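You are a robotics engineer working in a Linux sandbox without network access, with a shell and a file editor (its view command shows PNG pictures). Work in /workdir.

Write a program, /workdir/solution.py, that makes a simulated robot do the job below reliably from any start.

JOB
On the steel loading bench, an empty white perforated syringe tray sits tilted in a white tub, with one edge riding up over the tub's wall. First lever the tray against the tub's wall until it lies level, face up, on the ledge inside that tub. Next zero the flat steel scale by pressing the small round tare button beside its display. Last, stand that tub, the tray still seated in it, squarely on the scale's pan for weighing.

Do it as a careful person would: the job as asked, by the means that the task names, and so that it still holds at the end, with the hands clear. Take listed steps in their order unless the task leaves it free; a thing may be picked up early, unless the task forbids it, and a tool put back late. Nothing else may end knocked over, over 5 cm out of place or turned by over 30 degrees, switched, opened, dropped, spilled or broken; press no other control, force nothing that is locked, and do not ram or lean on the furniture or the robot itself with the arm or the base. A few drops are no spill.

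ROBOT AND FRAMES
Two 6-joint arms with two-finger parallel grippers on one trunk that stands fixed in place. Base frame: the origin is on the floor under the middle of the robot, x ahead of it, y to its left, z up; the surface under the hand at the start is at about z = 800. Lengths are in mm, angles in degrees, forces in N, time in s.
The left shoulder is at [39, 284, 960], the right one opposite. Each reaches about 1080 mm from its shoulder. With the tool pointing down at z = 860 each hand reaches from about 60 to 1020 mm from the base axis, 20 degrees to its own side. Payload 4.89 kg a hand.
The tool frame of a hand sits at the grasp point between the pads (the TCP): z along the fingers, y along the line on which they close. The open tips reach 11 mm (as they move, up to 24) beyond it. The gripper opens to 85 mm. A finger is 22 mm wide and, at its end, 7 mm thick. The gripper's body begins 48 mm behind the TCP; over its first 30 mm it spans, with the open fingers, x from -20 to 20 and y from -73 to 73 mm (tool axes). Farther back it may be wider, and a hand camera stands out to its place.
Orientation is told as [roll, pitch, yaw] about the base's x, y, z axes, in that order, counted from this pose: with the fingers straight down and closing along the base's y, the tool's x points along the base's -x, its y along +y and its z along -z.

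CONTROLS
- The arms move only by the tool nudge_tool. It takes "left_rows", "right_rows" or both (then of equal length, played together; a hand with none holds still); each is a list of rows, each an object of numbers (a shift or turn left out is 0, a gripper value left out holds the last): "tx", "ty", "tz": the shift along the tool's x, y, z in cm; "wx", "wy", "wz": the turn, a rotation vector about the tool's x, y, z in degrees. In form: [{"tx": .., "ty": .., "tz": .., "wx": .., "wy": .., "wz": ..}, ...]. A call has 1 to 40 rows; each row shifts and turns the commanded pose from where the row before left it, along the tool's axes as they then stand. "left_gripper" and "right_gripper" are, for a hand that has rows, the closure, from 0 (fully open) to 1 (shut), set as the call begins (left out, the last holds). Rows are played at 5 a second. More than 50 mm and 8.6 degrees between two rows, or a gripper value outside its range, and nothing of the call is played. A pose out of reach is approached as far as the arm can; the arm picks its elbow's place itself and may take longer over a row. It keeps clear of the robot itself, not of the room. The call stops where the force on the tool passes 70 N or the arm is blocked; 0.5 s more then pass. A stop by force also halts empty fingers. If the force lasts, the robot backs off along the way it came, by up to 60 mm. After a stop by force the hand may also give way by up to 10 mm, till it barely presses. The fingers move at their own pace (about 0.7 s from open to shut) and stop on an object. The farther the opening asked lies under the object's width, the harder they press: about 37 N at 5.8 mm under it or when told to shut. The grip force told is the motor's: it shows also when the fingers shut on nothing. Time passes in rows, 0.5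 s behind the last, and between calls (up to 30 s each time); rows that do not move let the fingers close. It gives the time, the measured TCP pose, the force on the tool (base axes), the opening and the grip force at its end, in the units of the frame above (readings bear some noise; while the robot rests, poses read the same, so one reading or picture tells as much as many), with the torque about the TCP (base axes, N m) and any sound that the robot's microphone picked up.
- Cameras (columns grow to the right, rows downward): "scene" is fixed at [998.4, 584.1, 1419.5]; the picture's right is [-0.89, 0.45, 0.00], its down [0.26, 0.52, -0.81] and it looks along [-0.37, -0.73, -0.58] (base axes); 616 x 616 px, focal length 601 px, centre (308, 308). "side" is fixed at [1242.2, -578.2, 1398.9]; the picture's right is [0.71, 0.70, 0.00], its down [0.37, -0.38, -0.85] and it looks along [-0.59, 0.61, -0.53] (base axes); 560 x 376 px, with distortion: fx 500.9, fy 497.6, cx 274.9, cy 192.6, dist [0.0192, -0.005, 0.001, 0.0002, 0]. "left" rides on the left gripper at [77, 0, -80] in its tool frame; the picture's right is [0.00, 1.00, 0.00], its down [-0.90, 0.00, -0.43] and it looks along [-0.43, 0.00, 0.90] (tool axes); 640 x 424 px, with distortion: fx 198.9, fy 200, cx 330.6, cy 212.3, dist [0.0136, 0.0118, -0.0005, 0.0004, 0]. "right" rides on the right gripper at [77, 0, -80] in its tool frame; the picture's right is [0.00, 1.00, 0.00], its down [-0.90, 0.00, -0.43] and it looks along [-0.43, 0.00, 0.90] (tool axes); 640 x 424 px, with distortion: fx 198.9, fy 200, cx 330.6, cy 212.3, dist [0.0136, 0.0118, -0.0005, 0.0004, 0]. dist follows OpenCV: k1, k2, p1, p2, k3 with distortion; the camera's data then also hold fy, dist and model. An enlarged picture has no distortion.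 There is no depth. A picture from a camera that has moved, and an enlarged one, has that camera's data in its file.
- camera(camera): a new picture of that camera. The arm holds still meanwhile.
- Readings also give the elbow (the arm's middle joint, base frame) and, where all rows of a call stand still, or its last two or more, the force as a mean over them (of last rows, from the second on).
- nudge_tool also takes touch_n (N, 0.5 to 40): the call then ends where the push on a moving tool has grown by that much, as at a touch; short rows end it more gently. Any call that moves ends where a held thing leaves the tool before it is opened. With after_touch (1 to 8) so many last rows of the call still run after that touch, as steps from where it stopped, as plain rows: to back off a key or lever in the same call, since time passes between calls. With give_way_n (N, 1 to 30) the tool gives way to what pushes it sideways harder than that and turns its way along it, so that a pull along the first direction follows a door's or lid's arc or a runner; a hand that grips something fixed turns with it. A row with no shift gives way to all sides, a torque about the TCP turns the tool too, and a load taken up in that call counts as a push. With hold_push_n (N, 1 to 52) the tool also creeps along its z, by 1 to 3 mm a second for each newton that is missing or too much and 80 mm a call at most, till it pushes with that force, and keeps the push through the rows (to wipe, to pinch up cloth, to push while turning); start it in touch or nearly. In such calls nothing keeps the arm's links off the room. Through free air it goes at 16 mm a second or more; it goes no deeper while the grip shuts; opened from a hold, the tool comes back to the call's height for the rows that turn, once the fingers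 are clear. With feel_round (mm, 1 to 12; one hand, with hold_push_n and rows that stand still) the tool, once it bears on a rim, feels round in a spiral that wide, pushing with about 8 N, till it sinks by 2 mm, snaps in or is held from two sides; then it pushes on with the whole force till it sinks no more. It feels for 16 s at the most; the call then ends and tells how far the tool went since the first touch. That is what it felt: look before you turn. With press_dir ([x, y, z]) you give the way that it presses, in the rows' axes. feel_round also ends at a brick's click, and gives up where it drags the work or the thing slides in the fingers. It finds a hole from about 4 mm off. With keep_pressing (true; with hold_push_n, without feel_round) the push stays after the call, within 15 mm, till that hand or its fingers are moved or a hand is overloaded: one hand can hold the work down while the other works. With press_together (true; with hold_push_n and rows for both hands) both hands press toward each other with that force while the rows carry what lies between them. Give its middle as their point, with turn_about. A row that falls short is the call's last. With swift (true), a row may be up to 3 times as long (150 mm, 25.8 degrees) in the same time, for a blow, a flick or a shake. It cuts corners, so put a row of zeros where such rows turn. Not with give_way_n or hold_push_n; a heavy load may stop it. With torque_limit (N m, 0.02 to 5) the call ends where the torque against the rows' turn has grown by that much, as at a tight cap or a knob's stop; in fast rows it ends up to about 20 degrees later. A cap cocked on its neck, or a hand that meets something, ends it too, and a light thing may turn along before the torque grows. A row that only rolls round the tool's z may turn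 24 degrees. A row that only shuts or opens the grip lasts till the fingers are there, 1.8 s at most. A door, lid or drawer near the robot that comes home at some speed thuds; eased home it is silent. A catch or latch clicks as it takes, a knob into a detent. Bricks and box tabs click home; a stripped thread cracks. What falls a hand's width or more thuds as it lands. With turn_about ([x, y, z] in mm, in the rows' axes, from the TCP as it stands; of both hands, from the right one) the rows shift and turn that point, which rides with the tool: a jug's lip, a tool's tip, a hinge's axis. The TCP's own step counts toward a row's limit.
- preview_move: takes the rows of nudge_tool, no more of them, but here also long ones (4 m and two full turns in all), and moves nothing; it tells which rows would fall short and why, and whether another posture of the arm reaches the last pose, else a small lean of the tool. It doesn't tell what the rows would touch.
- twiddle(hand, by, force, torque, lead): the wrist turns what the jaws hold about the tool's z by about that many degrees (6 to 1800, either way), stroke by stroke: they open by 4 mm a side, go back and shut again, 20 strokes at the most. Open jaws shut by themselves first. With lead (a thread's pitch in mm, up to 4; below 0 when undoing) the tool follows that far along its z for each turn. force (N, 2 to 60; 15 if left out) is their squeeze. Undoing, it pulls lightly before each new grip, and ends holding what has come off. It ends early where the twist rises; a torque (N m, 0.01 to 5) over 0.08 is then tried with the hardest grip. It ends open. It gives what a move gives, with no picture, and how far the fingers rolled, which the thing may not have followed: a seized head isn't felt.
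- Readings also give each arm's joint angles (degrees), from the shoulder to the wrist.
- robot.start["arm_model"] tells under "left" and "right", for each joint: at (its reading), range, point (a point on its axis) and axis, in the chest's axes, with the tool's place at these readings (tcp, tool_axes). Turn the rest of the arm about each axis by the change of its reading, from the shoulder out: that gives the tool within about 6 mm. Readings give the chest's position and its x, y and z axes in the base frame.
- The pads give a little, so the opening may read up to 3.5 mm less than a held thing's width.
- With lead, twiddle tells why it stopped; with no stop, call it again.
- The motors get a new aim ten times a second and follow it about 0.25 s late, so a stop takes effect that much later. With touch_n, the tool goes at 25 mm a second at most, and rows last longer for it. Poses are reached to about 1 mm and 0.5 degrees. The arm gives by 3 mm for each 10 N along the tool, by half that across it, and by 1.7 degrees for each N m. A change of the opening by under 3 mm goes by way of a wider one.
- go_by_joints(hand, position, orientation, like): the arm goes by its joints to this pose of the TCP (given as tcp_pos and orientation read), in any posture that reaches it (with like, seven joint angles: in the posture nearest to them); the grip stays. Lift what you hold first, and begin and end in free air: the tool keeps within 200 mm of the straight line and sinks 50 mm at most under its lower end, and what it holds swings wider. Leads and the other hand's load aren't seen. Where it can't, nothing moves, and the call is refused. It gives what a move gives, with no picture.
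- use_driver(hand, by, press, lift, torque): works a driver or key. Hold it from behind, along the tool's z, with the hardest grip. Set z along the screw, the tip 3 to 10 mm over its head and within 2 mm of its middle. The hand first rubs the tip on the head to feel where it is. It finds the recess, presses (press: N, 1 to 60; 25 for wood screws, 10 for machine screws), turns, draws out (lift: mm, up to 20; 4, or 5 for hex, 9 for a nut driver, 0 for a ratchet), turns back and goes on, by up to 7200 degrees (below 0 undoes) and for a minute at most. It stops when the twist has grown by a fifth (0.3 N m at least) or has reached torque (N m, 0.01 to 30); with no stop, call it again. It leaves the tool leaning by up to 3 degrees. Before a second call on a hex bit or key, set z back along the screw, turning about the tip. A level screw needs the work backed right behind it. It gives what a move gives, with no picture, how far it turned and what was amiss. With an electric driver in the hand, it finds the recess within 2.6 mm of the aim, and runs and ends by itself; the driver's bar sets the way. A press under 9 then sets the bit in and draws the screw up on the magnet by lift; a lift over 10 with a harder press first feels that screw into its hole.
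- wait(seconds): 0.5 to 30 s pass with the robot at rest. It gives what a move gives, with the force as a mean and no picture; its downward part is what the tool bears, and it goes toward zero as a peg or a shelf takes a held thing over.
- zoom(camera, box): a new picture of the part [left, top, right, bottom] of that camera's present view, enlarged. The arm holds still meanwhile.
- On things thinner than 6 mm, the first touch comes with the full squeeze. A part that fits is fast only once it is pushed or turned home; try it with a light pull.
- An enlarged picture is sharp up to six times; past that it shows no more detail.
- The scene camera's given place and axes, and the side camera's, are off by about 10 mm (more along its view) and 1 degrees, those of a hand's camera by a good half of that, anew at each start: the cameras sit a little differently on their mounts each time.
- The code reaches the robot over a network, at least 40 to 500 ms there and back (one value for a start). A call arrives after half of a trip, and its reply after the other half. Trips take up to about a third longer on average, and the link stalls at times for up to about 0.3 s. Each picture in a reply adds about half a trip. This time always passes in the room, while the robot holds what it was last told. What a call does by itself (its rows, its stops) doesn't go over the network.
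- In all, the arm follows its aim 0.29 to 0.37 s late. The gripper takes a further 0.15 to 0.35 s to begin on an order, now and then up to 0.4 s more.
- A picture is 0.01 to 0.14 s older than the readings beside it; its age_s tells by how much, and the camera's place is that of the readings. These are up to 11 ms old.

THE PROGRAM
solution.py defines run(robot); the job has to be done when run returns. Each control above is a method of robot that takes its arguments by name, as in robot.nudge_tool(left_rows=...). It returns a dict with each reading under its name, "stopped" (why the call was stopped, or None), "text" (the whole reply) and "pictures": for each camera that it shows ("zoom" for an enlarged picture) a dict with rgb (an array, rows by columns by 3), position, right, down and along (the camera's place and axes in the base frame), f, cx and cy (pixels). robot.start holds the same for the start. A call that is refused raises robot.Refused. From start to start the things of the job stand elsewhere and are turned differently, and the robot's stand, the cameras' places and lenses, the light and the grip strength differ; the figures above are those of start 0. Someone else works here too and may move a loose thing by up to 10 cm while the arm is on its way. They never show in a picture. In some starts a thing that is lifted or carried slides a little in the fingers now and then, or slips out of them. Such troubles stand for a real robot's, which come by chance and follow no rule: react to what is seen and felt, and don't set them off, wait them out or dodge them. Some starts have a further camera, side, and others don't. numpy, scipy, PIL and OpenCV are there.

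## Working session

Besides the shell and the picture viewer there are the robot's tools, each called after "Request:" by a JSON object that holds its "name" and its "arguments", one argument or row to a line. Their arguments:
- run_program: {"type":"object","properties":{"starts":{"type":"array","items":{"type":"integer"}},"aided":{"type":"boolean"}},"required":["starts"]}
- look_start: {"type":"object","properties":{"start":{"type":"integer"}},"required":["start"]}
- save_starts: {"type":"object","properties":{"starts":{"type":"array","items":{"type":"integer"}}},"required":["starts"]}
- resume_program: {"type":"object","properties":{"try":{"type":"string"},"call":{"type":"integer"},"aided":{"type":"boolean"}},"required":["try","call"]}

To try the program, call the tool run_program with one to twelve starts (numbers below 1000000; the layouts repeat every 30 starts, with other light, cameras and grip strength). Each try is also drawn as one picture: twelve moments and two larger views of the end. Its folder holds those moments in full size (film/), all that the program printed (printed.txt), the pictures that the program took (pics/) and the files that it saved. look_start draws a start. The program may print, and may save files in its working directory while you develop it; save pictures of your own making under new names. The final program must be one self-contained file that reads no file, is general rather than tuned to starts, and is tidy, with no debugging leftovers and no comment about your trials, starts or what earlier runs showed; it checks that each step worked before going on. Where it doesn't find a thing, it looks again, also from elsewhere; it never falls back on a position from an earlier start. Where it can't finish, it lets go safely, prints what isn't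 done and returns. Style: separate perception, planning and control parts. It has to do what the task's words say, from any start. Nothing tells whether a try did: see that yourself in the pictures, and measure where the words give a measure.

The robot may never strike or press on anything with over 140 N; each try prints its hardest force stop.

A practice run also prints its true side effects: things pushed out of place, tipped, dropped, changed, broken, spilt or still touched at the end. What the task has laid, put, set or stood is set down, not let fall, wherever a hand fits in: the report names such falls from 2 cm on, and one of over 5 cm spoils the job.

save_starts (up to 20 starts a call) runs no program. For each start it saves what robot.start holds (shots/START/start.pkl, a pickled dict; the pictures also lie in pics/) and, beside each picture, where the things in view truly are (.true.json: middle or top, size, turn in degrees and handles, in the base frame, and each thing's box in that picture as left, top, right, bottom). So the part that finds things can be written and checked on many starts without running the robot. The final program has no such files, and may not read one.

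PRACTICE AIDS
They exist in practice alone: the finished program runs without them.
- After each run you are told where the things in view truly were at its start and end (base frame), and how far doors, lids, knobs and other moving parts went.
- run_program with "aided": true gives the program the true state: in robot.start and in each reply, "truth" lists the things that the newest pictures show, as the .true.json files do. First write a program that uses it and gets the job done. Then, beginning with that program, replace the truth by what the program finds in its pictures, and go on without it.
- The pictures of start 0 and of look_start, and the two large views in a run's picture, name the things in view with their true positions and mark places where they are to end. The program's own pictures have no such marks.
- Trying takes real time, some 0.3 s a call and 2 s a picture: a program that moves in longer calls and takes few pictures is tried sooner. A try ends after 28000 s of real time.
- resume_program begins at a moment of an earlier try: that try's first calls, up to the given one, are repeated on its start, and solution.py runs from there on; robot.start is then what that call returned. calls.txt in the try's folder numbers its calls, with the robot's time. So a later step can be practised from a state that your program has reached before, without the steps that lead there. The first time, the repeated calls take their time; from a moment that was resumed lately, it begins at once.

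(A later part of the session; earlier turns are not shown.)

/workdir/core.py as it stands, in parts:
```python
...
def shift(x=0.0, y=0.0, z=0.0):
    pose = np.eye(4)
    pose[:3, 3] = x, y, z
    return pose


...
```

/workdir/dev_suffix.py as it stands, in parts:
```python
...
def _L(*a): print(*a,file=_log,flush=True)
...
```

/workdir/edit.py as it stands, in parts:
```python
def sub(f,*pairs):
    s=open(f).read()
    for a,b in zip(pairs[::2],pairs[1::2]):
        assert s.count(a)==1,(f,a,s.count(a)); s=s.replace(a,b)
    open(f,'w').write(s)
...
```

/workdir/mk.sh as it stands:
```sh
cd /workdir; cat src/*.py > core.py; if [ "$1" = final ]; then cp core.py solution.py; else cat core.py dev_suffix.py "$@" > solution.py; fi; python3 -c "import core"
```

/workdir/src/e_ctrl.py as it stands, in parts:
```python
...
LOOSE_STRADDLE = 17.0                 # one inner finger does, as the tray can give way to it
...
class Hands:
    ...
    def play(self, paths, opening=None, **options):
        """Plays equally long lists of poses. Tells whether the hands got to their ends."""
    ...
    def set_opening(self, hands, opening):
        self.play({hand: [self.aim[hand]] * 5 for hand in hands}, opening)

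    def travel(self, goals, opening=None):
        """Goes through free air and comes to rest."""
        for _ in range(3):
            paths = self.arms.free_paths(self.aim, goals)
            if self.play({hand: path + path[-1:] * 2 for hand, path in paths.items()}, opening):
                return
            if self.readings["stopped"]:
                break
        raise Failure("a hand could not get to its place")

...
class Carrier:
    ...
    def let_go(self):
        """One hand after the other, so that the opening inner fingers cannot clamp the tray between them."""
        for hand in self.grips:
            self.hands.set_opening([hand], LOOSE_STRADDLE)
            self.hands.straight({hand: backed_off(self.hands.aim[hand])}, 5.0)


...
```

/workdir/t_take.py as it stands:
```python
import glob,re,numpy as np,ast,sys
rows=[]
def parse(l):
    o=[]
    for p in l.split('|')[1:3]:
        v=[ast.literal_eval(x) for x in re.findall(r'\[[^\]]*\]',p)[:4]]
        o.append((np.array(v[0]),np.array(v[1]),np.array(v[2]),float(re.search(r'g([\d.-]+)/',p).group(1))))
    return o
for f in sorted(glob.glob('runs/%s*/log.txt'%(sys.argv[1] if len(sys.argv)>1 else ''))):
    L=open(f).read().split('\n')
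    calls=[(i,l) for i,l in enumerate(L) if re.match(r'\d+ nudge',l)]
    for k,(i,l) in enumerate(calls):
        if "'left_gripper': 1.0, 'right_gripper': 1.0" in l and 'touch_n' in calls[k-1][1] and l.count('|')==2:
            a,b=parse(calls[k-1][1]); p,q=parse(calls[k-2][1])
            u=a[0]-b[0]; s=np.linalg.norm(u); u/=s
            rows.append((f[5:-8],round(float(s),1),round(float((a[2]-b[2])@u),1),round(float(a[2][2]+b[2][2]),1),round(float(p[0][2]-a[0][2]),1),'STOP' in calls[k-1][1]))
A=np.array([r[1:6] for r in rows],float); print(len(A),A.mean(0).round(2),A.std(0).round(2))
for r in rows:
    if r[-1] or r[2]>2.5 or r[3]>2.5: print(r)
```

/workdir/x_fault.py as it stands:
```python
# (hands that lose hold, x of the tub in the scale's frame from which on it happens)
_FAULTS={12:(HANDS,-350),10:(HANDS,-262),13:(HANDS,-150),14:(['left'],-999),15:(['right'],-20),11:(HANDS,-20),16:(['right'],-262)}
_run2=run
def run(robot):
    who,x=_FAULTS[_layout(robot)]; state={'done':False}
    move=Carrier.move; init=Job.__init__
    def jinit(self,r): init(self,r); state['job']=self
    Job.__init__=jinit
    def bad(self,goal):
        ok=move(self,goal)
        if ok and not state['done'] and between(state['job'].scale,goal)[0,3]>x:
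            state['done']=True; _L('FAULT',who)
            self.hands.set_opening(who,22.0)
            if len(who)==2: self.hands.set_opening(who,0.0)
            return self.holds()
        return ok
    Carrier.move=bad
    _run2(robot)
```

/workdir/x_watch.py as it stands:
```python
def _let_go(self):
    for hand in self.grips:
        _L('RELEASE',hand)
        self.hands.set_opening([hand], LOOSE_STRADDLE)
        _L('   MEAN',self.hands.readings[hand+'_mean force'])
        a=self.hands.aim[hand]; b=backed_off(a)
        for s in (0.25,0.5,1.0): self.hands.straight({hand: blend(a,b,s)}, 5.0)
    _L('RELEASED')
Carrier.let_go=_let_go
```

```bash
cd /workdir && python3 summ2.py 034; python3 t_take.py 034; for d in runs/034_*; do echo $d $(sed -n '/RELEASE left/,/RELEASED/p' $d/log.txt | grep "MEAN\|TRUE\|RELEASE" | tr -s ' ' | sed 's/\.0//g' | tr '\n' ';'); done
```

```text
4 lever click press 56:STOP row 11 (right hand): the held thing left the tool  carry slid carry | tilt 13 least holes [101, 104, 104] OK
5 lever click press carry | tilt 1 least holes [111, 112, 113] OK
6 lever click press slid carry | tilt 0 least holes [95, 95, 95] OK
15 lever click press slid slid carry | tilt 2 least holes [107, 110, 112] OK
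19 lever click press carry | tilt 1 least holes [103, 105, 105] OK
23 lever click press carry | tilt 1 least holes [89, 99, 100] OK
1024 lever click press carry | tilt 0 least holes [100, 101, 104] OK
1025 lever click press carry | tilt 1 least holes [110, 110, 111] OK
1028 lever click press carry | tilt 0 least holes [101, 101, 101] OK
54527 lever click press carry | tilt 1 least holes [0, 86, 87] OK
11 [ 2.2994e+02  2.0000e-02 -4.2000e-01  1.4480e+01  9.0000e-02] [1.5  1.08 0.74 0.72 0.29]
('034_start15', 226.3, 2.6, -2.0, 12.4, True)
runs/034_start1024 RELEASE left; TRUE tray [937, 171, 894] 0 0; MEAN [06, 0.35, -0.24];RELEASE right; TRUE tray [937, 175, 893] 0 0; TRUE tub [937, 172, 866] 0 0; MEAN [-09, -0.23, 05];RELEASED;
runs/034_start1025 RELEASE left; TRUE tray [937, 67, 895] 0 1; TRUE tub [938, 70, 868] 0 1; MEAN [01, 0.18, 0];RELEASE right; TRUE tray [937, 68, 893] 0 0; TRUE tub [938, 70, 866] 0 0; MEAN [0, 04, -05];RELEASED;
runs/034_start1028 RELEASE left; TRUE tray [895, 119, 894] -180 0; MEAN [06, 3.68, -0.26]; TRUE tray [893, 119, 900] -179 3; TRUE tub [892, 121, 867] -180 0; TRUE tray [893, 121, 894] -179 0; TRUE tub [892, 122, 867] -180 0;RELEASE right; TRUE tray [893, 122, 893] -179 0; TRUE tub [892, 122, 866] -180 0; MEAN [-03, -04, -02];RELEASED;
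runs/034_start15 RELEASE left; TRUE tray [938, 79, 894] -180 0; TRUE tub [936, 78, 867] -180 0; MEAN [-0.11, 0.56, 09]; TRUE tray [939, 79, 894] -180 0; TRUE tub [936, 78, 867] 180 0;RELEASE right; TRUE tray [938, 79, 893] 180 0; TRUE tub [935, 78, 866] 180 0; MEAN [-0.11, -03, -0.24];RELEASED;
runs/034_start19 RELEASE left; TRUE tray [939, 125, 895] 0 1; TRUE tub [941, 125, 868] 0 1; MEAN [-0.42, 0.59, 0.34]; TRUE tray [938, 125, 895] 0 1;RELEASE right; TRUE tray [939, 126, 893] 0 0; TRUE tub [941, 126, 866] 0 0; MEAN [0.14, 03, -01];RELEASED;
runs/034_start23 RELEASE left; TRUE tray [912, 168, 894] 180 0; MEAN [-0.25, -0.12, -0.34];RELEASE right; TRUE tray [912, 168, 893] 180 0; TRUE tub [909, 168, 866] 180 0; MEAN [0.15, -0.11, -0.17];RELEASED;
runs/034_start4 RELEASE left; TRUE tray [650, -65, 875] -19 0; TRUE tub [653, -63, 848] -19 0; MEAN [-07, 09, -04];RELEASE right; MEAN [0.13, 06, -09];RELEASED;RELEASE left; TRUE tray [938, 171, 894] 0 0; TRUE tub [939, 174, 867] 0 0; MEAN [0.12, 01, 06]; TRUE tray [938, 171, 893] 0 0; TRUE tub [940, 174, 866] 0 0;RELEASE right; TRUE tray [937, 177, 893] 0 0; TRUE tub [939, 174, 866] 0 0; MEAN [0, -0.15, -0.15];RELEASED;
runs/034_start5 RELEASE left; TRUE tray [938, 71, 895] 0 1; TRUE tub [937, 70, 868] 0 1; MEAN [-0.27, 0.19, -07];RELEASE right; TRUE tray [938, 71, 893] 0 0; TRUE tub [937, 71, 866] 0 0; MEAN [08, -0.21, -02];RELEASED;
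runs/034_start54527 RELEASE left; TRUE tray [936, 122, 895] 0 1; TRUE tub [938, 122, 868] 0 1; MEAN [-0.36, 0.11, 08];RELEASE right; TRUE tray [936, 122, 893] 0 0; TRUE tub [938, 123, 866] 0 0; MEAN [0, -0.13, 07];RELEASED;
runs/034_start6 RELEASE left; TRUE tray [987, 71, 894] 0 0; TRUE tub [990, 74, 867] 0 0; MEAN [0, 0.66, 0.11]; TRUE tray [987, 71, 893] 0 0; TRUE tub [990, 74, 866] 0 0; TRUE tray [987, 71, 894] 0 0; TRUE tub [990, 74, 867] 0 0;RELEASE right; TRUE tray [987, 74, 893] 0 0; TRUE tub [990, 74, 866] 0 0; MEAN [0.12, -0.47, 0.48];RELEASED;
```

```bash
cd /workdir && sed -n '/plan_carry/,/RELEASED/p' runs/034_start4/log.txt | grep -v "preview\|TRUE tray" | cut -c1-345 | head -36; echo; grep -B9 -A8 "RELEASE left" runs/034_start1028/log.txt | cut -c1-330; grep -l "left the tool" runs/*/log.txt
```

```text
  > plan_carry  = ([638.3 -174.6 800.1 y-29.5 t0.1], {left:[0.0 115.3 100.4 y180.0 t166.0], right:[0.0 -115.3 100.5 y180.0 t145.0]})
45 nudge 82.2 {'right_rows': 11} | [421.5, -560.0, 1131.1] [0.1, -0.2, 0.1] F[0.5, 0.6, 0.4] T[0.0, 0.03, 0.01] g85.1/0.1  
46 nudge 86.5 {'left_rows': 18, 'right_rows': 18, 'left_gripper': 0.62, 'right_gripper': 0.62} | [687.1, -70.9, 952.2] [0.0, -14.0, -29.5] F[0.6, 0.7, -1.1] T[0.01, -0.03, 0.0] g32.2/0.1 | [562.3, -262.7, 948.6] [0.1, -35.0, -29.5] F[0.1, 0.8, 0.0] T[-0.03, 0.02, 0.02] g32.3/0.0  
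47 zoom left [0, 0, 433, 330] 
  > sight_tray left = S(left,140,[638.7 -175.0 885.4 y150.6 t0.2])
  > tray_has_moved  = False
48 nudge 89.4 {'left_rows': 10, 'right_rows': 10, 'touch_n': 5.0} | [695.1, -74.6, 913.7] [0.0, -14.0, -29.5] F[-0.3, -0.5, -0.2] T[0.01, 0.01, 0.0] g32.2/0.0 | [582.2, -273.9, 916.0] [0.1, -35.0, -29.5] F[0.3, -0.3, 1.1] T[0.0, 0.01, -0.01] g32.3/0.0  
49 nudge 91.5 {'left_rows': 5, 'right_rows': 5, 'left_gripper': 0.82, 'right_gripper': 0.82} | [695.2, -74.6, 913.6] [0.0, -14.0, -29.5] F[-1.2, 0.9, -0.3] T[0.01, -0.01, -0.01] g14.9/0.2 | [582.2, -273.9, 915.9] [0.1, -35.0, -29.5] F[-0.4, -0.7, -0.1] T[-0.01, 0.03, -0.01] g15.5/0.0  
50 nudge 93.7 {'left_rows': 8, 'right_rows': 8, 'touch_n': 5.0} | [695.3, -74.4, 898.6] [0.0, -14.0, -29.5] F[0.1, -0.5, -0.2] T[-0.02, 0.01, -0.03] g14.9/0.0 | [583.2, -274.4, 901.2] [0.1, -35.0, -29.5] F[0.0, -0.6, -0.3] T[-0.01, -0.02, 0.0] g15.3/0.1  
   TRUE  tub [640.0, -176.0, 848.0] -30.0 0
51 nudge 95.8 {'left_rows': 5, 'right_rows': 5, 'left_gripper': 1.0, 'right_gripper': 1.0} | [695.4, -74.2, 898.5] [-0.3, -14.0, -29.5] F[-0.9, 0.8, 0.1] T[-0.19, -0.02, -0.04] g12.1/30.6 | [583.1, -274.6, 901.2] [0.3, -35.0, -29.5] F[0.1, -2.5, -0.2] T[0.05, 0.05, 0.03] g12.2/30.8  
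   TRUE  tub [640.0, -175.0, 848.0] -30.0 0
53 nudge 97.5 {'left_rows': 5, 'right_rows': 5} | [694.9, -74.5, 945.1] [-0.3, -14.0, -29.5] F[0.0, 1.6, -1.7] T[-0.2, 0.08, -0.11] g12.1/30.9 | [582.6, -274.8, 946.9] [0.5, -35.0, -29.7] F[-0.4, -1.7, -1.1] T[0.24, -0.11, 0.01] g12.2/30.9  
   TRUE  tub [640.0, -175.0, 894.0] -30.0 0
54 zoom left [0, 0, 552, 382] 
  > sight_tray left = S(left,101,[639.1 -173.9 931.4 y-29.4 t0.3])
  > allow_for_slide  = False
56 nudge 100.9 {'left_rows': 11, 'right_rows': 11} | [690.1, 48.0, 945.4] [-0.1, -14.2, -19.4] F[0.5, 0.1, -1.8] T[0.09, -0.1, 0.04] g12.1/30.9 | [614.0, -167.6, 947.8] [-0.1, -35.2, -19.4] F[-0.2, 0.1, 0.0] T[0.0, -0.01, 0.02] g0.0/22.4 STOP row 11 (right hand): the held thing left the tool 
   TRUE  tub [658.0, -48.0, 870.0] -19.0 13
57 nudge 103.0 {'left_rows': 7, 'touch_n': 4.0} | [689.7, 47.8, 926.2] [-0.5, -14.1, -19.3] F[-0.2, -0.2, 0.2] T[-0.13, 0.07, -0.01] g12.1/30.9  
   TRUE  tub [656.0, -55.0, 861.0] -19.0 7
58 nudge 110.7 {'left_rows': 40, 'touch_n': 4.0} | [689.9, 48.2, 898.6] [-0.3, -14.3, -19.3] F[0.4, 0.4, 0.3] T[-0.23, 0.16, 0.08] g12.1/30.8 STOP row 36 (left hand): touch 
   TRUE  tub [654.0, -61.0, 848.0] -19.0 0
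RELEASE left
59 nudge 112.5 {'left_rows': 5, 'left_gripper': 0.8} | [689.9, 48.2, 898.6] [-0.3, -14.3, -19.3] F[0.3, -0.7, -0.1] T[0.0, 0.01, -0.02] g17.2/0.1  
   TRUE  tub [653.0, -63.0, 848.0] -19.0 0
   MEAN [-0.07, 0.09, -0.04]
60 nudge 113.8 {'left_rows': 3} | [687.7, 48.8, 912.1] [-0.3, -14.3, -19.3] F[-0.1, 0.6, 0.0] T[-0.03, -0.01, 0.02] g17.2/0.1  
61 nudge 115.0 {'left_rows': 3} | [685.3, 49.4, 924.7] [-0.3, -14.3, -19.3] F[0.6, -0.4, -0.2] T[0.01, 0.02, -0.01] g17.2/0.0  
62 nudge 116.9 {'left_rows': 6} | [680.4, 50.9, 952.4] [-0.3, -14.3, -19.3] F[0.3, 0.0, 1.0] T[0.02, 0.0, -0.01] g17.2/0.1  
RELEASE right
63 nudge 119.2 {'right_rows': 5, 'right_gripper': 0.8} | [613.9, -167.8, 947.8] [-0.1, -35.2, -19.4] F[-0.7, -0.7, 1.4] T[0.05, -0.02, 0.01] g16.8/0.2  
   MEAN [0.13, 0.06, -0.09]
64 nudge 120.4 {'right_rows': 3} | [608.8, -166.1, 960.0] [-0.1, -35.2, -19.4] F[-0.2, -0.5, 0.2] T[0.01, 0.0, -0.03] g16.8/0.1  
65 nudge 121.7 {'right_rows': 3} | [603.4, -164.1, 971.1] [-0.1, -35.2, -19.4] F[-0.3, -0.1, 1.0] T[-0.03, -0.05, -0.01] g16.8/0.0  
66 nudge 123.5 {'right_rows': 6} | [592.7, -160.0, 994.4] [-0.1, -35.2, -19.4] F[-0.7, 0.2, 0.0] T[-0.02, 0.0, -0.02] g16.8/0.1  

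73 zoom left [0, 0, 549, 378] 
  > sight_tray left = S(left,101,[894.8 120.1 930.9 y0.3 t0.6])
  > allow_for_slide  = False
74 nudge 127.8 {'left_rows': 7, 'right_rows': 7, 'touch_n': 4.0} | [896.0, 235.3, 924.0] [-0.4, -14.3, 0.3] F[-0.2, 4.0, -0.9] T[-0.24, -0.34, -0.03] g12.2/36.9 | [893.3, 5.9, 925.1] [0.4, -14.3, 0.1] F[-0.2, -5.1, -1.1] T[0.33, 0.34, 0.1] g11.9/36.7  
   TRUE tray [895.0, 121.0, 901.0] -180.0 0
   TRUE  tub [894.0, 121.0, 874.0] -180.0 0
75 nudge 131.2 {'left_rows': 40, 'right_rows': 40, 'touch_n': 4.0} | [896.1, 235.5, 916.4] [-0.4, -14.0, 0.2] F[-0.1, 3.4, -1.0] T[-0.37, 0.31, -0.04] g12.2/37.1 | [892.9, 5.6, 917.9] [0.5, -14.0, 0.0] F[0.3, -3.1, -0.9] T[0.15, -0.12, -0.06] g11.9/37.0 STOP row 14 (right hand): touch 
   TRUE tray [895.0, 121.0, 894.0] -180.0 0
   TRUE  tub [893.0, 121.0, 867.0] -180.0 0
RELEASE left
76 nudge 133.4 {'left_rows': 5, 'left_gripper': 0.8} | [896.0, 233.6, 916.5] [0.1, -14.4, 0.2] F[1.3, 3.2, -0.7] T[0.0, 0.02, 0.02] g16.8/0.0  
   TRUE tray [895.0, 119.0, 894.0] -180.0 0
   MEAN [0.06, 3.68, -0.26]
77 nudge 134.8 {'left_rows': 3} | [893.5, 233.3, 928.3] [0.2, -14.3, 0.2] F[0.7, 3.7, -1.3] T[0.06, -0.01, 0.04] g17.1/0.1  
   TRUE tray [893.0, 119.0, 900.0] -179.0 3
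   TRUE  tub [892.0, 121.0, 867.0] -180.0 0
78 nudge 136.1 {'left_rows': 3} | [890.4, 232.4, 942.6] [0.0, -14.4, 0.1] F[-0.1, 0.4, 0.0] T[0.04, -0.03, -0.03] g17.1/0.2  
   TRUE tray [893.0, 121.0, 894.0] -179.0 0
runs/021_start12/log.txt
runs/034_start4/log.txt
```

```bash
cd /workdir && python3 - <<'E'
from edit import sub
sub('src/e_ctrl.py','''    def travel(self, goals, opening=None):
''','''    def ease_off(self, hand):
        """Moves a resting hand aside till nothing pushes on its fingers, so that it takes nothing along."""
        for _ in range(3):
            force = self.readings.get(hand + "_mean force", self.readings[hand + "_wrist_force"])
            push = force @ self.aim[hand][:3, 1]
            if abs(push) < 1.0:
                return
            self.play({hand: [self.aim[hand] @ shift(y=2.0 * np.sign(push))] * 5})

    def travel(self, goals, opening=None):
''','''            self.hands.set_opening([hand], LOOSE_STRADDLE)
''','''            self.hands.set_opening([hand], LOOSE_STRADDLE)
            self.hands.ease_off(hand)
''')
sub('x_watch.py',"""        a=self.hands.aim""","""        self.hands.ease_off(hand)
        _L('   MEAN2',self.hands.readings[hand+'_mean force'][1])
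        a=self.hands.aim""")
E
cat x_ids.py | head -12 | cut -c1-200; sh mk.sh x_ids.py x_watch.py x_fault.py
```

```text
_IDS={(653, -193): 0, (598, -249): 1, (537, -215): 2, (536, -229): 3, (639, -176): 4, (544, -163): 5, (698, -346): 6, (495, -314): 7, (428, -307): 8, (521, -113): 9, (457, -132): 10, (576, -59): 11, (
def _layout(robot):
    c=[t for t in robot.start['truth'] if t['name']=='empty syringe tub'][0]['centre']
    return _IDS[min(_IDS,key=lambda k:abs(k[0]-c[0])+abs(k[1]-c[1]))]
```

Request:
{"name": "run_program", "arguments": {
  "starts": [10,11,12,13,14,15,16],
  "aided": true
}}

```text
start 10: the program ran to its end; ended at 417 s after 223 calls; force stops 0; side effects: none; picture: runs/035_start10/film.png
truly, at the start (base frame, mm): empty syringe tray middle [368.0, -134.0, 900.0], turned 1.0 degrees; seat of tub A438 top [457.0, -132.0, 866.0], turned 1.0 degrees; tare button middle [693.0, 142.0, 819.0], slid to -0.0 (shut 0.0, open 2.0); empty syringe tub middle [457.0, -132.0, 848.0], turned 1.0 degrees; kitchen scale pan top [837.0, 220.0, 818.0], turned -90.0 degrees; sponge middle [509.0, 250.0, 816.0]; bench scale middle [819.0, 220.0, 809.0], turned -90.0 degrees; ink pad middle [784.0, 440.0, 808.0], turned -90.0 degrees; magnifying glass middle [514.0, 445.0, 809.0], turned -85.0 degrees; batch card middle [629.0, 470.0, 800.0], turned -86.0 degrees; spray bottle middle [929.0, 420.0, 935.0], turned -70.0 degrees; rubber stamp middle [769.0, 570.0, 839.0], turned -90.0 degrees; marker cap middle [822.0, -87.0, 808.0], turned 8.0 degrees; felt marker middle [815.0, -34.0, 808.0], turned 8.0 degrees; cap middle [899.0, 600.0, 929.0], turned -90.0 degrees
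truly, at the end (base frame, mm): empty syringe tray middle [836.0, 216.0, 893.0], turned 0.0 degrees; seat of tub A438 top [834.0, 218.0, 884.0], turned 0.0 degrees; tare button middle [693.0, 142.0, 819.0], slid to -0.0 (shut 0.0, open 2.0); empty syringe tub middle [834.0, 218.0, 866.0], turned 0.0 degrees; kitchen scale pan top [837.0, 220.0, 818.0], turned -90.0 degrees; tip cap middle [577.0, -583.0, 808.0], turned -87.0 degrees; magnifying glass middle [514.0, 445.0, 809.0], turned -85.0 degrees; tip cap middle [577.0, -611.0, 808.0], turned -92.0 degrees; tip cap middle [577.0, -648.0, 808.0], turned -88.0 degrees; tip cap middle [578.0, -674.0, 808.0], turned -94.0 degrees; sound sample syringe middle [611.0, -582.0, 809.0], turned -87.0 degrees; sound sample syringe middle [611.0, -612.0, 809.0], turned -92.0 degrees; steel sample dish middle [610.0, -630.0, 811.0], turned -90.0 degrees; sound sample syringe middle [611.0, -647.0, 809.0], turned -88.0 degrees; cracked sample syringe middle [611.0, -677.0, 809.0], turned -94.0 degrees; batch card middle [629.0, 470.0, 800.0], turned -86.0 degrees
truly, parts that move: tare button slides from 0 (shut) to 2 (open) mm: -0 at the start, -0 to 1.6 on the way, -0 at the end
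The tray is seated, the scale is zeroed and the tub stands on its pan.

start 11: the program ran to its end; ended at 159 s after 86 calls; force stops 0; side effects: none; picture: runs/035_start11/film.png
truly, at the start (base frame, mm): empty syringe tray middle [487.0, -57.0, 900.0], turned -1.0 degrees; seat of tub A438 top [576.0, -59.0, 866.0], turned -1.0 degrees; tare button middle [844.0, 86.0, 819.0], slid to -0.0 (shut 0.0, open 2.0); empty syringe tub middle [576.0, -59.0, 848.0], turned -1.0 degrees; kitchen scale pan top [988.0, 164.0, 818.0], turned -90.0 degrees; sponge middle [660.0, 194.0, 816.0]; magnifying glass middle [665.0, 389.0, 809.0], turned -85.0 degrees
truly, at the end (base frame, mm): empty syringe tray middle [988.0, 166.0, 893.0], turned 0.0 degrees; seat of tub A438 top [990.0, 165.0, 884.0], turned 0.0 degrees; tare button middle [844.0, 86.0, 819.0], slid to -0.0 (shut 0.0, open 2.0); empty syringe tub middle [990.0, 165.0, 866.0], turned 0.0 degrees; kitchen scale pan top [988.0, 164.0, 818.0], turned -90.0 degrees; tip cap middle [677.0, -583.0, 808.0], turned -87.0 degrees; tip cap middle [677.0, -611.0, 808.0], turned -92.0 degrees; tip cap middle [677.0, -648.0, 808.0], turned -88.0 degrees; tip cap middle [678.0, -674.0, 808.0], turned -94.0 degrees; sound sample syringe middle [711.0, -582.0, 809.0], turned -87.0 degrees; sound sample syringe middle [711.0, -612.0, 809.0], turned -92.0 degrees; steel sample dish middle [710.0, -630.0, 811.0], turned -90.0 degrees; sound sample syringe middle [711.0, -647.0, 809.0], turned -88.0 degrees; cracked sample syringe middle [711.0, -677.0, 809.0], turned -94.0 degrees; magnifying glass middle [665.0, 389.0, 809.0], turned -85.0 degrees
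truly, parts that move: tare button slides from 0 (shut) to 2 (open) mm: -0 at the start, -0 to 1.6 on the way, -0 at the end; spray bottle trigger turns from 0 (shut) to 20 (open) degrees: -0 at the start, -0 to -0 on the way, -0 at the end
The tray is seated, the scale is zeroed and the tub stands on its pan.

start 12: the program ran to its end; ended at 314 s after 173 calls; force stops 0; side effects: none; picture: runs/035_start12/film.png
truly, at the start (base frame, mm): empty syringe tray middle [500.0, -230.0, 900.0], turned 58.0 degrees; seat of tub A438 top [547.0, -154.0, 866.0], turned 58.0 degrees; tare button middle [844.0, 92.0, 819.0], slid to -0.0 (shut 0.0, open 2.0); empty syringe tub middle [547.0, -154.0, 848.0], turned 58.0 degrees; kitchen scale pan top [988.0, 170.0, 818.0], turned -90.0 degrees; sponge middle [660.0, 200.0, 816.0]; magnifying glass middle [665.0, 395.0, 809.0], turned -85.0 degrees; batch card middle [780.0, 420.0, 800.0], turned -86.0 degrees
truly, at the end (base frame, mm): empty syringe tray middle [989.0, 169.0, 893.0], turned -1.0 degrees; seat of tub A438 top [988.0, 171.0, 884.0], turned 0.0 degrees; tare button middle [844.0, 92.0, 819.0], slid to -0.0 (shut 0.0, open 2.0); empty syringe tub middle [988.0, 171.0, 866.0], turned 0.0 degrees; kitchen scale pan top [988.0, 170.0, 818.0], turned -90.0 degrees; tip cap middle [677.0, -584.0, 808.0], turned -87.0 degrees; tip cap middle [677.0, -675.0, 808.0], turned -94.0 degrees; sound sample syringe middle [711.0, -582.0, 809.0], turned -87.0 degrees; sound sample syringe middle [711.0, -612.0, 809.0], turned -92.0 degrees; steel sample dish middle [710.0, -630.0, 811.0], turned -90.0 degrees; sound sample syringe middle [711.0, -647.0, 809.0], turned -88.0 degrees
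truly, parts that move: tare button slides from 0 (shut) to 2 (open) mm: -0 at the start, -0 to 1.5 on the way, -0 at the end; spray bottle trigger turns from 0 (shut) to 20 (open) degrees: -0 at the start, -0 to -0 on the way, -0 at the end
The tray is seated, the scale is zeroed and the tub stands on its pan.

start 13: the program ran to its end; ended at 423 s after 252 calls; force stops 0; side effects: none; picture: runs/035_start13/film.png
truly, at the start (base frame, mm): empty syringe tray middle [593.0, -223.0, 900.0], turned 173.0 degrees; seat of tub A438 top [505.0, -213.0, 866.0], turned 173.0 degrees; tare button middle [770.0, 142.0, 819.0], slid to -0.0 (shut 0.0, open 2.0); empty syringe tub middle [505.0, -213.0, 848.0], turned 173.0 degrees; kitchen scale pan top [914.0, 220.0, 818.0], turned -90.0 degrees; sponge middle [586.0, 250.0, 816.0]
truly, at the end (base frame, mm): empty syringe tray middle [911.0, 220.0, 893.0], turned -179.0 degrees; seat of tub A438 top [909.0, 222.0, 884.0], turned -179.0 degrees; tare button middle [770.0, 142.0, 819.0], slid to -0.0 (shut 0.0, open 2.0); empty syringe tub middle [909.0, 222.0, 866.0], turned -179.0 degrees; kitchen scale pan top [914.0, 220.0, 818.0], turned -90.0 degrees; tip cap middle [577.0, -584.0, 808.0], turned -87.0 degrees; tip cap middle [577.0, -611.0, 808.0], turned -92.0 degrees; tip cap middle [577.0, -648.0, 808.0], turned -88.0 degrees; tip cap middle [577.0, -675.0, 808.0], turned -94.0 degrees; sound sample syringe middle [611.0, -582.0, 809.0], turned -87.0 degrees; sound sample syringe middle [611.0, -612.0, 809.0], turned -92.0 degrees; steel sample dish middle [610.0, -630.0, 811.0], turned -90.0 degrees; sound sample syringe middle [611.0, -647.0, 809.0], turned -88.0 degrees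; cracked sample syringe middle [611.0, -677.0, 809.0], turned -94.0 degrees; magnifying glass middle [591.0, 445.0, 809.0], turned -85.0 degrees; wiping cloth middle [628.0, 668.0, 801.0], its own corners [[525.0, 768.0, 803.0], [526.0, 571.0, 801.0], [724.0, 571.0, 801.0], [723.0, 768.0, 802.0]], 100% lying open
truly, parts that move: tare button slides from 0 (shut) to 2 (open) mm: -0 at the start, -0 to 1.5 on the way, -0 at the end; spray bottle trigger turns from 0 (shut) to 20 (open) degrees: -0 at the start, -0 to -0 on the way, -0 at the end
The tray is seated, the scale is zeroed and the tub stands on its pan.

start 14: the program ran to its end; ended at 247 s after 120 calls; force stops 0; side effects: none; picture: runs/035_start14/film.png
truly, at the start (base frame, mm): empty syringe tray middle [614.0, -183.0, 900.0], turned -66.0 degrees; seat of tub A438 top [651.0, -264.0, 866.0], turned -66.0 degrees; tare button middle [746.0, 92.0, 819.0], slid to -0.0 (shut 0.0, open 2.0); empty syringe tub middle [651.0, -264.0, 848.0], turned -66.0 degrees; kitchen scale pan top [890.0, 170.0, 818.0], turned -90.0 degrees; sponge middle [562.0, 200.0, 816.0]; magnifying glass middle [567.0, 395.0, 809.0], turned -85.0 degrees; batch card middle [682.0, 420.0, 800.0], turned -86.0 degrees; bench scale middle [872.0, 170.0, 809.0], turned -90.0 degrees
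truly, at the end (base frame, mm): empty syringe tray middle [891.0, 170.0, 893.0], turned 0.0 degrees; seat of tub A438 top [893.0, 170.0, 884.0], turned 1.0 degrees; tare button middle [746.0, 92.0, 819.0], slid to -0.0 (shut 0.0, open 2.0); empty syringe tub middle [893.0, 170.0, 866.0], turned 1.0 degrees; kitchen scale pan top [890.0, 170.0, 818.0], turned -90.0 degrees; tip cap middle [627.0, -661.0, 808.0], turned -92.0 degrees; magnifying glass middle [567.0, 395.0, 809.0], turned -85.0 degrees; tip cap middle [627.0, -698.0, 808.0], turned -88.0 degrees; sound sample syringe middle [661.0, -632.0, 809.0], turned -87.0 degrees; tip cap middle [627.0, -725.0, 808.0], turned -94.0 degrees; sound sample syringe middle [661.0, -662.0, 809.0], turned -92.0 degrees; steel sample dish middle [660.0, -680.0, 811.0], turned -90.0 degrees; wiping cloth middle [678.0, 618.0, 801.0], its own corners [[575.0, 718.0, 803.0], [576.0, 521.0, 801.0], [774.0, 521.0, 801.0], [773.0, 718.0, 802.0]], 100% lying open; sound sample syringe middle [661.0, -697.0, 809.0], turned -88.0 degrees; cracked sample syringe middle [661.0, -727.0, 809.0], turned -94.0 degrees; batch card middle [682.0, 420.0, 800.0], turned -86.0 degrees
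truly, parts that move: tare button slides from 0 (shut) to 2 (open) mm: -0 at the start, -0 to 1.6 on the way, -0 at the end; spray bottle trigger turns from 0 (shut) to 20 (open) degrees: -0 at the start, -0 to -0 on the way, -0 at the end
The tray is seated, the scale is zeroed and the tub stands on its pan.

start 15: the program ran to its end; ended at 170 s after 88 calls; force stops 0; side effects: none; picture: runs/035_start15/film.png
truly, at the start (base frame, mm): empty syringe tray middle [575.0, -253.0, 900.0], turned 150.0 degrees; seat of tub A438 top [498.0, -209.0, 866.0], turned 150.0 degrees; tare button middle [794.0, 0.0, 819.0], slid to -0.0 (shut 0.0, open 2.0); empty syringe tub middle [498.0, -209.0, 848.0], turned 150.0 degrees; kitchen scale pan top [938.0, 78.0, 818.0], turned -90.0 degrees; sponge middle [610.0, 108.0, 816.0]; magnifying glass middle [615.0, 303.0, 809.0], turned -85.0 degrees; batch card middle [730.0, 328.0, 800.0], turned -86.0 degrees; ink pad middle [885.0, 298.0, 808.0], turned -90.0 degrees; spray bottle trigger middle [1018.0, 312.0, 1025.0], turned to -0.0 degrees (shut 0.0, open 20.0); sound sample syringe middle [661.0, -682.0, 809.0], turned -87.0 degrees; tip cap middle [627.0, -684.0, 808.0], turned -87.0 degrees; bench scale middle [920.0, 78.0, 809.0], turned -90.0 degrees
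truly, at the end (base frame, mm): empty syringe tray middle [939.0, 77.0, 893.0], turned -179.0 degrees; seat of tub A438 top [938.0, 77.0, 884.0], turned -180.0 degrees; tare button middle [794.0, 0.0, 819.0], slid to -0.0 (shut 0.0, open 2.0); empty syringe tub middle [938.0, 77.0, 866.0], turned -180.0 degrees; kitchen scale pan top [938.0, 78.0, 818.0], turned -90.0 degrees; tip cap middle [627.0, -684.0, 808.0], turned -87.0 degrees; tip cap middle [627.0, -711.0, 808.0], turned -92.0 degrees; wiping cloth middle [678.0, 568.0, 801.0], its own corners [[575.0, 668.0, 803.0], [576.0, 471.0, 801.0], [774.0, 471.0, 801.0], [773.0, 668.0, 802.0]], 100% lying open; sound sample syringe middle [661.0, -682.0, 809.0], turned -87.0 degrees; tip cap middle [627.0, -748.0, 808.0], turned -88.0 degrees; sound sample syringe middle [661.0, -712.0, 809.0], turned -92.0 degrees; steel sample dish middle [660.0, -730.0, 811.0], turned -90.0 degrees; tip cap middle [627.0, -775.0, 808.0], turned -94.0 degrees; sound sample syringe middle [661.0, -747.0, 809.0], turned -88.0 degrees
truly, parts that move: tare button slides from 0 (shut) to 2 (open) mm: -0 at the start, -0 to 1.5 on the way, -0 at the end; spray bottle trigger turns from 0 (shut) to 20 (open) degrees: -0 at the start, -0 to -0 on the way, -0 at the end
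The tray is seated, the scale is zeroed and the tub stands on its pan.

start 16: the program ran to its end; ended at 383 s after 220 calls; force stops 0; side effects: none; picture: runs/035_start16/film.png
truly, at the start (base frame, mm): empty syringe tray middle [580.0, -32.0, 900.0], turned -131.0 degrees; seat of tub A438 top [522.0, -99.0, 866.0], turned -131.0 degrees; tare button middle [768.0, 92.0, 819.0], slid to -0.0 (shut 0.0, open 2.0); empty syringe tub middle [522.0, -99.0, 848.0], turned -131.0 degrees; kitchen scale pan top [912.0, 170.0, 818.0], turned -90.0 degrees; sponge middle [584.0, 200.0, 816.0]; magnifying glass middle [589.0, 395.0, 809.0], turned -85.0 degrees; batch card middle [704.0, 420.0, 800.0], turned -86.0 degrees; marker cap middle [822.0, -137.0, 808.0], turned 8.0 degrees; felt marker middle [815.0, -84.0, 808.0], turned 8.0 degrees
truly, at the end (base frame, mm): empty syringe tray middle [909.0, 176.0, 893.0], turned -180.0 degrees; seat of tub A438 top [906.0, 174.0, 884.0], turned -180.0 degrees; tare button middle [768.0, 92.0, 819.0], slid to -0.0 (shut 0.0, open 2.0); empty syringe tub middle [906.0, 174.0, 866.0], turned -180.0 degrees; kitchen scale pan top [912.0, 170.0, 818.0], turned -90.0 degrees; tip cap middle [577.0, -634.0, 808.0], turned -87.0 degrees; tip cap middle [577.0, -661.0, 808.0], turned -92.0 degrees; tip cap middle [577.0, -698.0, 808.0], turned -88.0 degrees; sound sample syringe middle [611.0, -662.0, 809.0], turned -92.0 degrees; wiping cloth middle [628.0, 618.0, 801.0], its own corners [[525.0, 718.0, 803.0], [526.0, 521.0, 801.0], [724.0, 521.0, 801.0], [723.0, 718.0, 802.0]], 100% lying open; tip cap middle [577.0, -725.0, 808.0], turned -94.0 degrees; steel sample dish middle [610.0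, -680.0, 811.0], turned -90.0 degrees; sound sample syringe middle [611.0, -697.0, 809.0], turned -88.0 degrees; magnifying glass middle [589.0, 395.0, 809.0], turned -85.0 degrees; cracked sample syringe middle [611.0, -727.0, 809.0], turned -94.0 degrees
truly, parts that move: tare button slides from 0 (shut) to 2 (open) mm: -0 at the start, -0 to 1.6 on the way, -0 at the end; spray bottle trigger turns from 0 (shut) to 20 (open) degrees: -0 at the start, -0 to -0 on the way, -0 at the end
The tray is seated, the scale is zeroed and the tub stands on its pan.
```

```bash
cd /workdir && python3 summ2.py 035; python3 t_take.py 035; for d in runs/035_*; do echo $d $(sed -n '/RELEASE left/,/RELEASED/p' $d/log.txt | grep "MEAN\|TRUE tray\|RELEASE" | tr -s ' ' | sed 's/\.0\b//g; s/TRUE tray//; s/RELEASE //' | tr '\n' ';'); done
```

```text
10 lever click press click 64:OTHER sponge ([509.0, 250.0, 817.0], None, None) ([506.0, 250.0, 816.0], None, None) slid 67:OTHER sponge ([504.0, 250.0, 816.0], None, None) ([497.0, 249.0, 816.0], None, None) 68:OTHER sponge ([497.0, 249.0, 816.0], None, None) ([486.0, 256.0, 816.0], None, None) 69:OTHER sponge ([486.0, 256.0, 816.0], None, None) ([483.0, 260.0, 816.0], None, None) carry 79:NOSCALE 81:NOSCALE 83:NOSCALE 90:OTHER sponge ([482.0, 261.0, 816.0], None, None) ([479.0, 261.0, 816.0], None, None) slid carry carry click press carry | tilt 4 least holes [104, 105, 105] OK
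11 lever click press carry | tilt 0 least holes [101, 102, 104] OK
12 lever click press 53:STOP row 5 (right hand): the held thing left the tool  carry slid 87:OTHER sponge ([660.0, 200.0, 816.0], None, None) ([661.0, 211.0, 816.0], None, None) 88:OTHER sponge ([661.0, 211.0, 816.0], None, None) ([660.0, 217.0, 816.0], None, None) 89:OTHER sponge ([660.0, 217.0, 816.0], None, None) ([664.0, 219.0, 818.0], None, None) 90:OTHER sponge ([664.0, 219.0, 818.0], None, None) ([666.0, 225.0, 816.0], None, None) 92:OTHER sponge ([666.0, 226.0, 816.0], None, None) ([663.0, 227.0, 816.0], None, None) carry 112:STOP row 5 (left hand): the held thing left the tool  carry slid slid carry | tilt 11 least holes [103, 103, 103] OK
13 lever click press slid slid click carry 89:NOSCALE 91:NOSCALE 93:NOSCALE slid 113:NOSCALE slid carry slid slid slid carry click press slid slid carry | tilt 2 least holes [93, 95, 96] OK
14 lever click press carry slid carry | tilt 2 least holes [98, 100, 100] OK
15 lever click press 42:> display_reads_zero  = False carry | tilt 8 least holes [102, 103, 103] OK
16 lever click press 64:OTHER sponge ([584.0, 200.0, 816.0], None, None) ([577.0, 194.0, 816.0], None, None) carry 76:NOSCALE 78:NOSCALE 80:NOSCALE click 89:OTHER sponge ([575.0, 191.0, 816.0], None, None) ([571.0, 187.0, 816.0], None, None) slid carry carry click press carry | tilt 6 least holes [100, 100, 101] OK
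20 [ 2.3111e+02 -1.0000e-02  5.0000e-01  1.4330e+01  2.0000e-01] [2.16 0.83 1.17 1.36 0.4 ]
('035_start10', 232.8, -1.4, 2.9, 14.5, False)
('035_start12', 232.0, 1.3, 3.2, 14.1, False)
('035_start12', 233.2, 0.4, 2.1, 14.5, True)
('035_start12', 235.0, -0.8, 1.0, 13.6, True)
('035_start13', 230.2, 0.3, 1.2, 10.2, True)
('035_start13', 228.3, 0.2, -0.2, 11.2, True)
runs/035_start10 left; MEAN [0.24, -0.24, 0.36]; MEAN2 -0.24;right; [593, 217, 902] 0 4; MEAN [0.06, -0.19, 0.05]; MEAN2 -0.19;RELEASED;left; [837, 219, 894] 0 0; MEAN [-0.07, -1.69, 0.27]; [837, 218, 894] 0 0; MEAN2 0.07;right; [837, 223, 893] 0 0; MEAN [0.12, -0.2, 0.19]; MEAN2 -0.2;RELEASED;left; [455, -133, 881] -1 3; MEAN [-0.05, -0.07, -0.39]; MEAN2 -0.07; [455, -133, 881] 0 3;right; [455, -130, 875] 0 0; MEAN [-0.01, -0.21, -0.19]; MEAN2 -0.21;RELEASED;left; [836, 215, 895] 0 1; MEAN [-0.16, 0.22, 0.15]; MEAN2 0.22;right; [836, 216, 893] 0 0; MEAN [-0.13, -0.07, -0.18]; MEAN2 -0.07;RELEASED;
runs/035_start11 left; MEAN [0.11, -0.1, 0.03]; MEAN2 -0.1;right; MEAN [0.02, -0.01, -0.02]; MEAN2 -0.01;RELEASED;
runs/035_start12 left; MEAN [0.03, -0.24, 0.15]; MEAN2 -0.24;right; MEAN [0.09, -0.07, -0.15]; MEAN2 -0.07;RELEASED;left; [670, 59, 889] 21 8; MEAN [-0.19, -0.59, 0.04]; MEAN2 -0.59; [669, 58, 889] 21 8; [671, 54, 875] 19 0;right; MEAN [-0.05, -0.11, 0.06]; MEAN2 -0.11;RELEASED;left; [669, 54, 876] 19 0; MEAN [0.15, 0.05, 0.08]; MEAN2 0.05; [669, 54, 875] 19 0; [669, 54, 876] 19 0;right; [669, 55, 875] 18 0; MEAN [0.07, -0.5, 0.56]; MEAN2 -0.5;RELEASED;left; [988, 169, 894] 0 0; MEAN [0.11, -2.55, 0.55]; [988, 169, 893] 0 0; MEAN2 -0.04; [989, 169, 893] 0 0;right; [989, 169, 893] -1 0; MEAN [0.02, -0.06, -0.03]; MEAN2 -0.06;RELEASED;
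runs/035_start13 left; MEAN [0.02, 0.11, 0.01]; MEAN2 0.11;right; MEAN [0.11, 0.13, 0.09]; MEAN2 0.13;RELEASED;left; [911, 222, 897] -180 2; MEAN [-0.12, 0.27, 0.13]; MEAN2 0.27;right; [911, 224, 893] -180 0; MEAN [-0.14, -0.09, -0.34]; MEAN2 -0.09;RELEASED;left; [507, -212, 876] -179 0; MEAN [0.56, -0.63, -0.03]; MEAN2 -0.63; [507, -212, 875] -179 0;right; [507, -211, 875] -179 0; MEAN [0.13, 0.12, -0.05]; MEAN2 0.12;RELEASED;left; [912, 219, 895] -180 1; MEAN [0.02, 3.32, -0.68]; [911, 220, 895] -179 1; MEAN2 0.86;right; [911, 220, 893] -179 0; MEAN [-0.24, -0.06, -0.3]; MEAN2 -0.06;RELEASED;
runs/035_start14 left; MEAN [0.1, -0.02, 0.09]; MEAN2 -0.02; [649, -261, 876] -66 0;right; [654, -260, 875] -66 0; MEAN [-0.23, 0.03, -0.08]; MEAN2 0.03;RELEASED;left; [891, 167, 894] 0 0; MEAN [-0.21, 0.76, 0.05]; MEAN2 0.76; [891, 167, 893] 1 0; [891, 167, 894] 1 0; [891, 167, 893] 1 0;right; [891, 170, 893] 0 0; MEAN [0.1, 0.12, -0.06]; MEAN2 0.12;RELEASED;
runs/035_start15 left; [939, 77, 893] -179 0; MEAN [0, 0.39, 0.39]; MEAN2 0.39;right; MEAN [-0.16, -0.12, 0.07]; MEAN2 -0.12;RELEASED;
runs/035_start16 left; [661, 170, 903] 180 3; MEAN [0.52, 0.43, 0.16]; MEAN2 0.43; [664, 170, 903] 179 3; [667, 172, 902] 179 4;right; [667, 170, 902] 179 4; MEAN [0, -0.1, -0.01]; MEAN2 -0.1; [668, 169, 902] 179 4;RELEASED;left; [909, 170, 894] -180 0; MEAN [0.21, 0.26, -0.09]; MEAN2 0.26; [909, 169, 894] -180 0; [909, 170, 894] -180 0;right; [909, 172, 893] -180 0; MEAN [0.1, -0.19, 0.54]; MEAN2 -0.19;RELEASED;left; [522, -101, 876] -180 0; MEAN [0.35, 0.3, 0.07]; MEAN2 0.3;right; [522, -98, 875] -180 0; MEAN [0.16, -0.21, 0.19]; MEAN2 -0.21;RELEASED;left; [909, 171, 895] -180 1; MEAN [-0.59, 1.01, 0.18]; MEAN2 0.15; [909, 170, 895] -180 1; [908, 170, 895] -179 1;right; [909, 176, 893] -180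 0; MEAN [-0.08, 0.04, 0.01]; MEAN2 0.04;RELEASED;
```

```bash
cd /workdir && grep -v "preview\|TRUE tray" runs/035_start12/log.txt | grep -B7 -A4 "left the tool" | cut -c1-345; grep -v "preview\|TRUE tray" runs/021_start12/log.txt | grep -B3 -A1 "left the tool" | cut -c1-345; grep -A4 -B2 "reads_zero  = False" runs/035_start15/log.txt | cut -c1-200
```

```text
  > tray_has_moved  = False
48 nudge 88.1 {'left_rows': 11, 'right_rows': 11, 'touch_n': 5.0} | [446.0, -95.3, 913.9] [0.1, -13.9, 58.5] F[0.4, -0.5, -0.4] T[-0.04, -0.01, 0.0] g32.4/0.1 | [617.2, -252.5, 915.8] [0.0, -35.0, 58.3] F[-0.2, 0.2, 0.1] T[0.0, 0.0, 0.02] g31.7/0.1  
49 nudge 90.2 {'left_rows': 5, 'right_rows': 5, 'left_gripper': 0.82, 'right_gripper': 0.82} | [446.0, -95.3, 913.9] [0.1, -13.9, 58.5] F[-0.6, 0.2, -0.3] T[0.01, -0.02, -0.05] g15.3/0.1 | [617.2, -252.5, 915.8] [0.0, -35.0, 58.3] F[-0.5, 0.6, -0.4] T[0.01, 0.0, -0.02] g14.7/0.0  
   TRUE  tub [546.0, -153.0, 848.0] 58.0 0
50 nudge 92.5 {'left_rows': 8, 'right_rows': 8, 'touch_n': 5.0} | [446.4, -94.3, 898.6] [0.1, -13.9, 58.5] F[-0.5, 0.3, -0.4] T[0.03, -0.02, 0.02] g15.3/0.0 | [618.2, -252.9, 901.2] [0.0, -35.0, 58.3] F[-0.2, 0.4, 0.6] T[-0.01, -0.03, -0.01] g14.7/0.0  
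   TRUE  tub [545.0, -153.0, 848.0] 58.0 0
51 nudge 94.7 {'left_rows': 5, 'right_rows': 5, 'left_gripper': 1.0, 'right_gripper': 1.0} | [446.4, -94.3, 898.6] [-0.2, -13.9, 58.4] F[0.0, 0.4, -0.1] T[-0.04, -0.21, -0.11] g12.0/28.8 | [618.2, -252.9, 901.2] [0.2, -35.0, 58.2] F[0.2, -0.1, 0.0] T[0.05, 0.07, 0.02] g12.1/28.7  
53 nudge 96.8 {'left_rows': 5, 'right_rows': 5} | [446.6, -95.4, 944.8] [0.1, -13.9, 58.5] F[-0.5, -0.4, -0.2] T[0.01, -0.03, 0.01] g0.1/21.7 | [616.2, -252.8, 946.5] [0.0, -35.0, 58.3] F[0.7, 1.0, -0.5] T[-0.02, -0.03, 0.0] g0.0/23.3 STOP row 5 (right hand): the held thing left the tool 
   TRUE  tub [545.0, -154.0, 848.0] 58.0 0
RELEASE left
54 nudge 99.1 {'left_rows': 5, 'left_gripper': 0.8} | [446.6, -95.4, 944.8] [0.1, -13.9, 58.5] F[0.3, 1.2, 0.2] T[-0.01, 0.01, -0.01] g16.8/0.1  
   MEAN [0.03, -0.24, 0.15]
--
106 zoom left [0, 0, 430, 328] 
  > sight_tray left = S(left,140,[669.9 54.9 884.3 y-161.0 t0.1])
  > tray_has_moved  = False
107 nudge 196.7 {'left_rows': 10, 'right_rows': 10, 'touch_n': 5.0} | [632.4, 166.6, 913.6] [-0.2, -13.6, 19.3] F[0.5, 0.0, -0.2] T[0.01, 0.04, 0.02] g31.8/0.1 | [663.4, -65.6, 915.1] [-0.3, -34.8, 19.0] F[0.2, 1.0, 0.2] T[0.01, 0.0, -0.01] g31.7/0.1  
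108 nudge 198.8 {'left_rows': 5, 'right_rows': 5, 'left_gripper': 0.82, 'right_gripper': 0.82} | [632.4, 166.6, 913.6] [-0.2, -13.6, 19.3] F[-0.4, -0.8, 0.3] T[0.0, -0.02, 0.0] g14.8/0.1 | [663.4, -65.6, 915.0] [-0.3, -34.8, 19.0] F[-0.2, 0.3, 0.2] T[-0.02, -0.04, -0.01] g14.6/0.0  
109 nudge 201.3 {'left_rows': 8, 'right_rows': 8, 'touch_n': 5.0} | [632.0, 165.3, 899.1] [-0.2, -13.6, 19.3] F[-0.4, 0.6, 0.6] T[0.01, 0.03, -0.04] g14.8/0.1 | [663.0, -65.8, 903.9] [-0.3, -34.8, 18.9] F[0.8, 0.4, 1.5] T[0.04, 0.0, 0.01] g14.6/0.1 STOP row 8 (right hand): touch 
110 nudge 203.4 {'left_rows': 5, 'right_rows': 5, 'left_gripper': 1.0, 'right_gripper': 1.0} | [631.8, 165.9, 899.3] [-0.4, -13.6, 19.1] F[-0.7, 2.6, -0.1] T[-0.16, -0.19, -0.15] g12.0/29.4 | [662.9, -66.2, 903.7] [-0.2, -34.8, 18.9] F[1.2, -3.1, 3.0] T[0.14, 0.1, 0.02] g11.8/29.3  
112 nudge 205.6 {'left_rows': 5, 'right_rows': 5} | [631.1, 166.2, 945.7] [-0.1, -13.6, 19.3] F[0.8, -1.1, 0.4] T[-0.01, 0.06, 0.04] g0.0/23.1 | [663.5, -65.7, 949.7] [-0.7, -34.7, 19.2] F[-0.4, 0.2, -1.6] T[-0.22, 0.04, 0.01] g12.5/29.4 STOP row 5 (left hand): the held thing left the tool 
   TRUE  tub [671.0, 46.0, 872.0] 19.0 11
113 nudge 207.8 {'right_rows': 7, 'touch_n': 4.0} | [663.8, -65.4, 930.9] [-0.1, -35.0, 18.9] F[-1.1, -0.2, -0.3] T[0.11, -0.1, 0.03] g12.5/28.8  
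   TRUE  tub [672.0, 52.0, 862.0] 19.0 7
114 nudge 215.8 {'right_rows': 40, 'touch_n': 4.0} | [661.3, -66.7, 903.6] [0.0, -34.6, 18.7] F[0.4, -0.7, 1.0] T[0.04, 0.07, 0.0] g12.1/28.7 STOP row 37 (right hand): touch 
63 nudge 105.2 {'left_rows': 5, 'right_rows': 5, 'left_gripper': 0.74, 'right_gripper': 0.74} | [629.1, 168.7, 952.5] [0.2, -14.2, 20.0] F[0.2, -0.7, -0.4] T[-0.02, 0.07, 0.01] g22.1/0.4 | [664.0, -59.1, 952.1] [0.4, -35.1, 19.9] F[0.1, 0.0, 0.3] T[0.0, -0.02, 0.0] g22.2/0.2  
   TRUE  tub [668.0, 63.0, 863.0] 19.0 9
   OTHER sponge ([660.0, 200.0, 816.0], None, None) ([662.0, 216.0, 816.0], None, None)
64 nudge 106.7 {'left_rows': 5, 'right_rows': 5, 'left_gripper': 1.0, 'right_gripper': 1.0} | [629.0, 168.9, 952.4] [0.2, -14.1, 20.0] F[-0.2, -0.4, -0.2] T[0.0, -0.05, -0.02] g0.0/23.3 | [664.0, -59.1, 952.2] [0.4, -35.1, 19.9] F[0.4, 0.5, -0.5] T[-0.05, 0.02, 0.02] g0.1/20.3 STOP row 4 (left hand): the held thing left the tool 
   TRUE  tub [667.0, 61.0, 862.0] 18.0 8
  > glance_at_scale (right) = [937.7 78.2 817.6 y0.1 t0.0]
42 zoom left [125, 276, 183, 319] 
  > display_reads_zero  = False
43 zoom scene [378, 360, 439, 422] 
  > display_reads_zero  = True
  > tare_scale  = None
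44 nudge 89.6 {'right_rows': 11, 'right_gripper': 0.0} | [444.4, -234.2, 1069.8] [0.2, -23.5, 25.6] F[-0.7, 0.5, -0.5] T[-0.01, 0.02, -0.01] g85.3/0.0  
```

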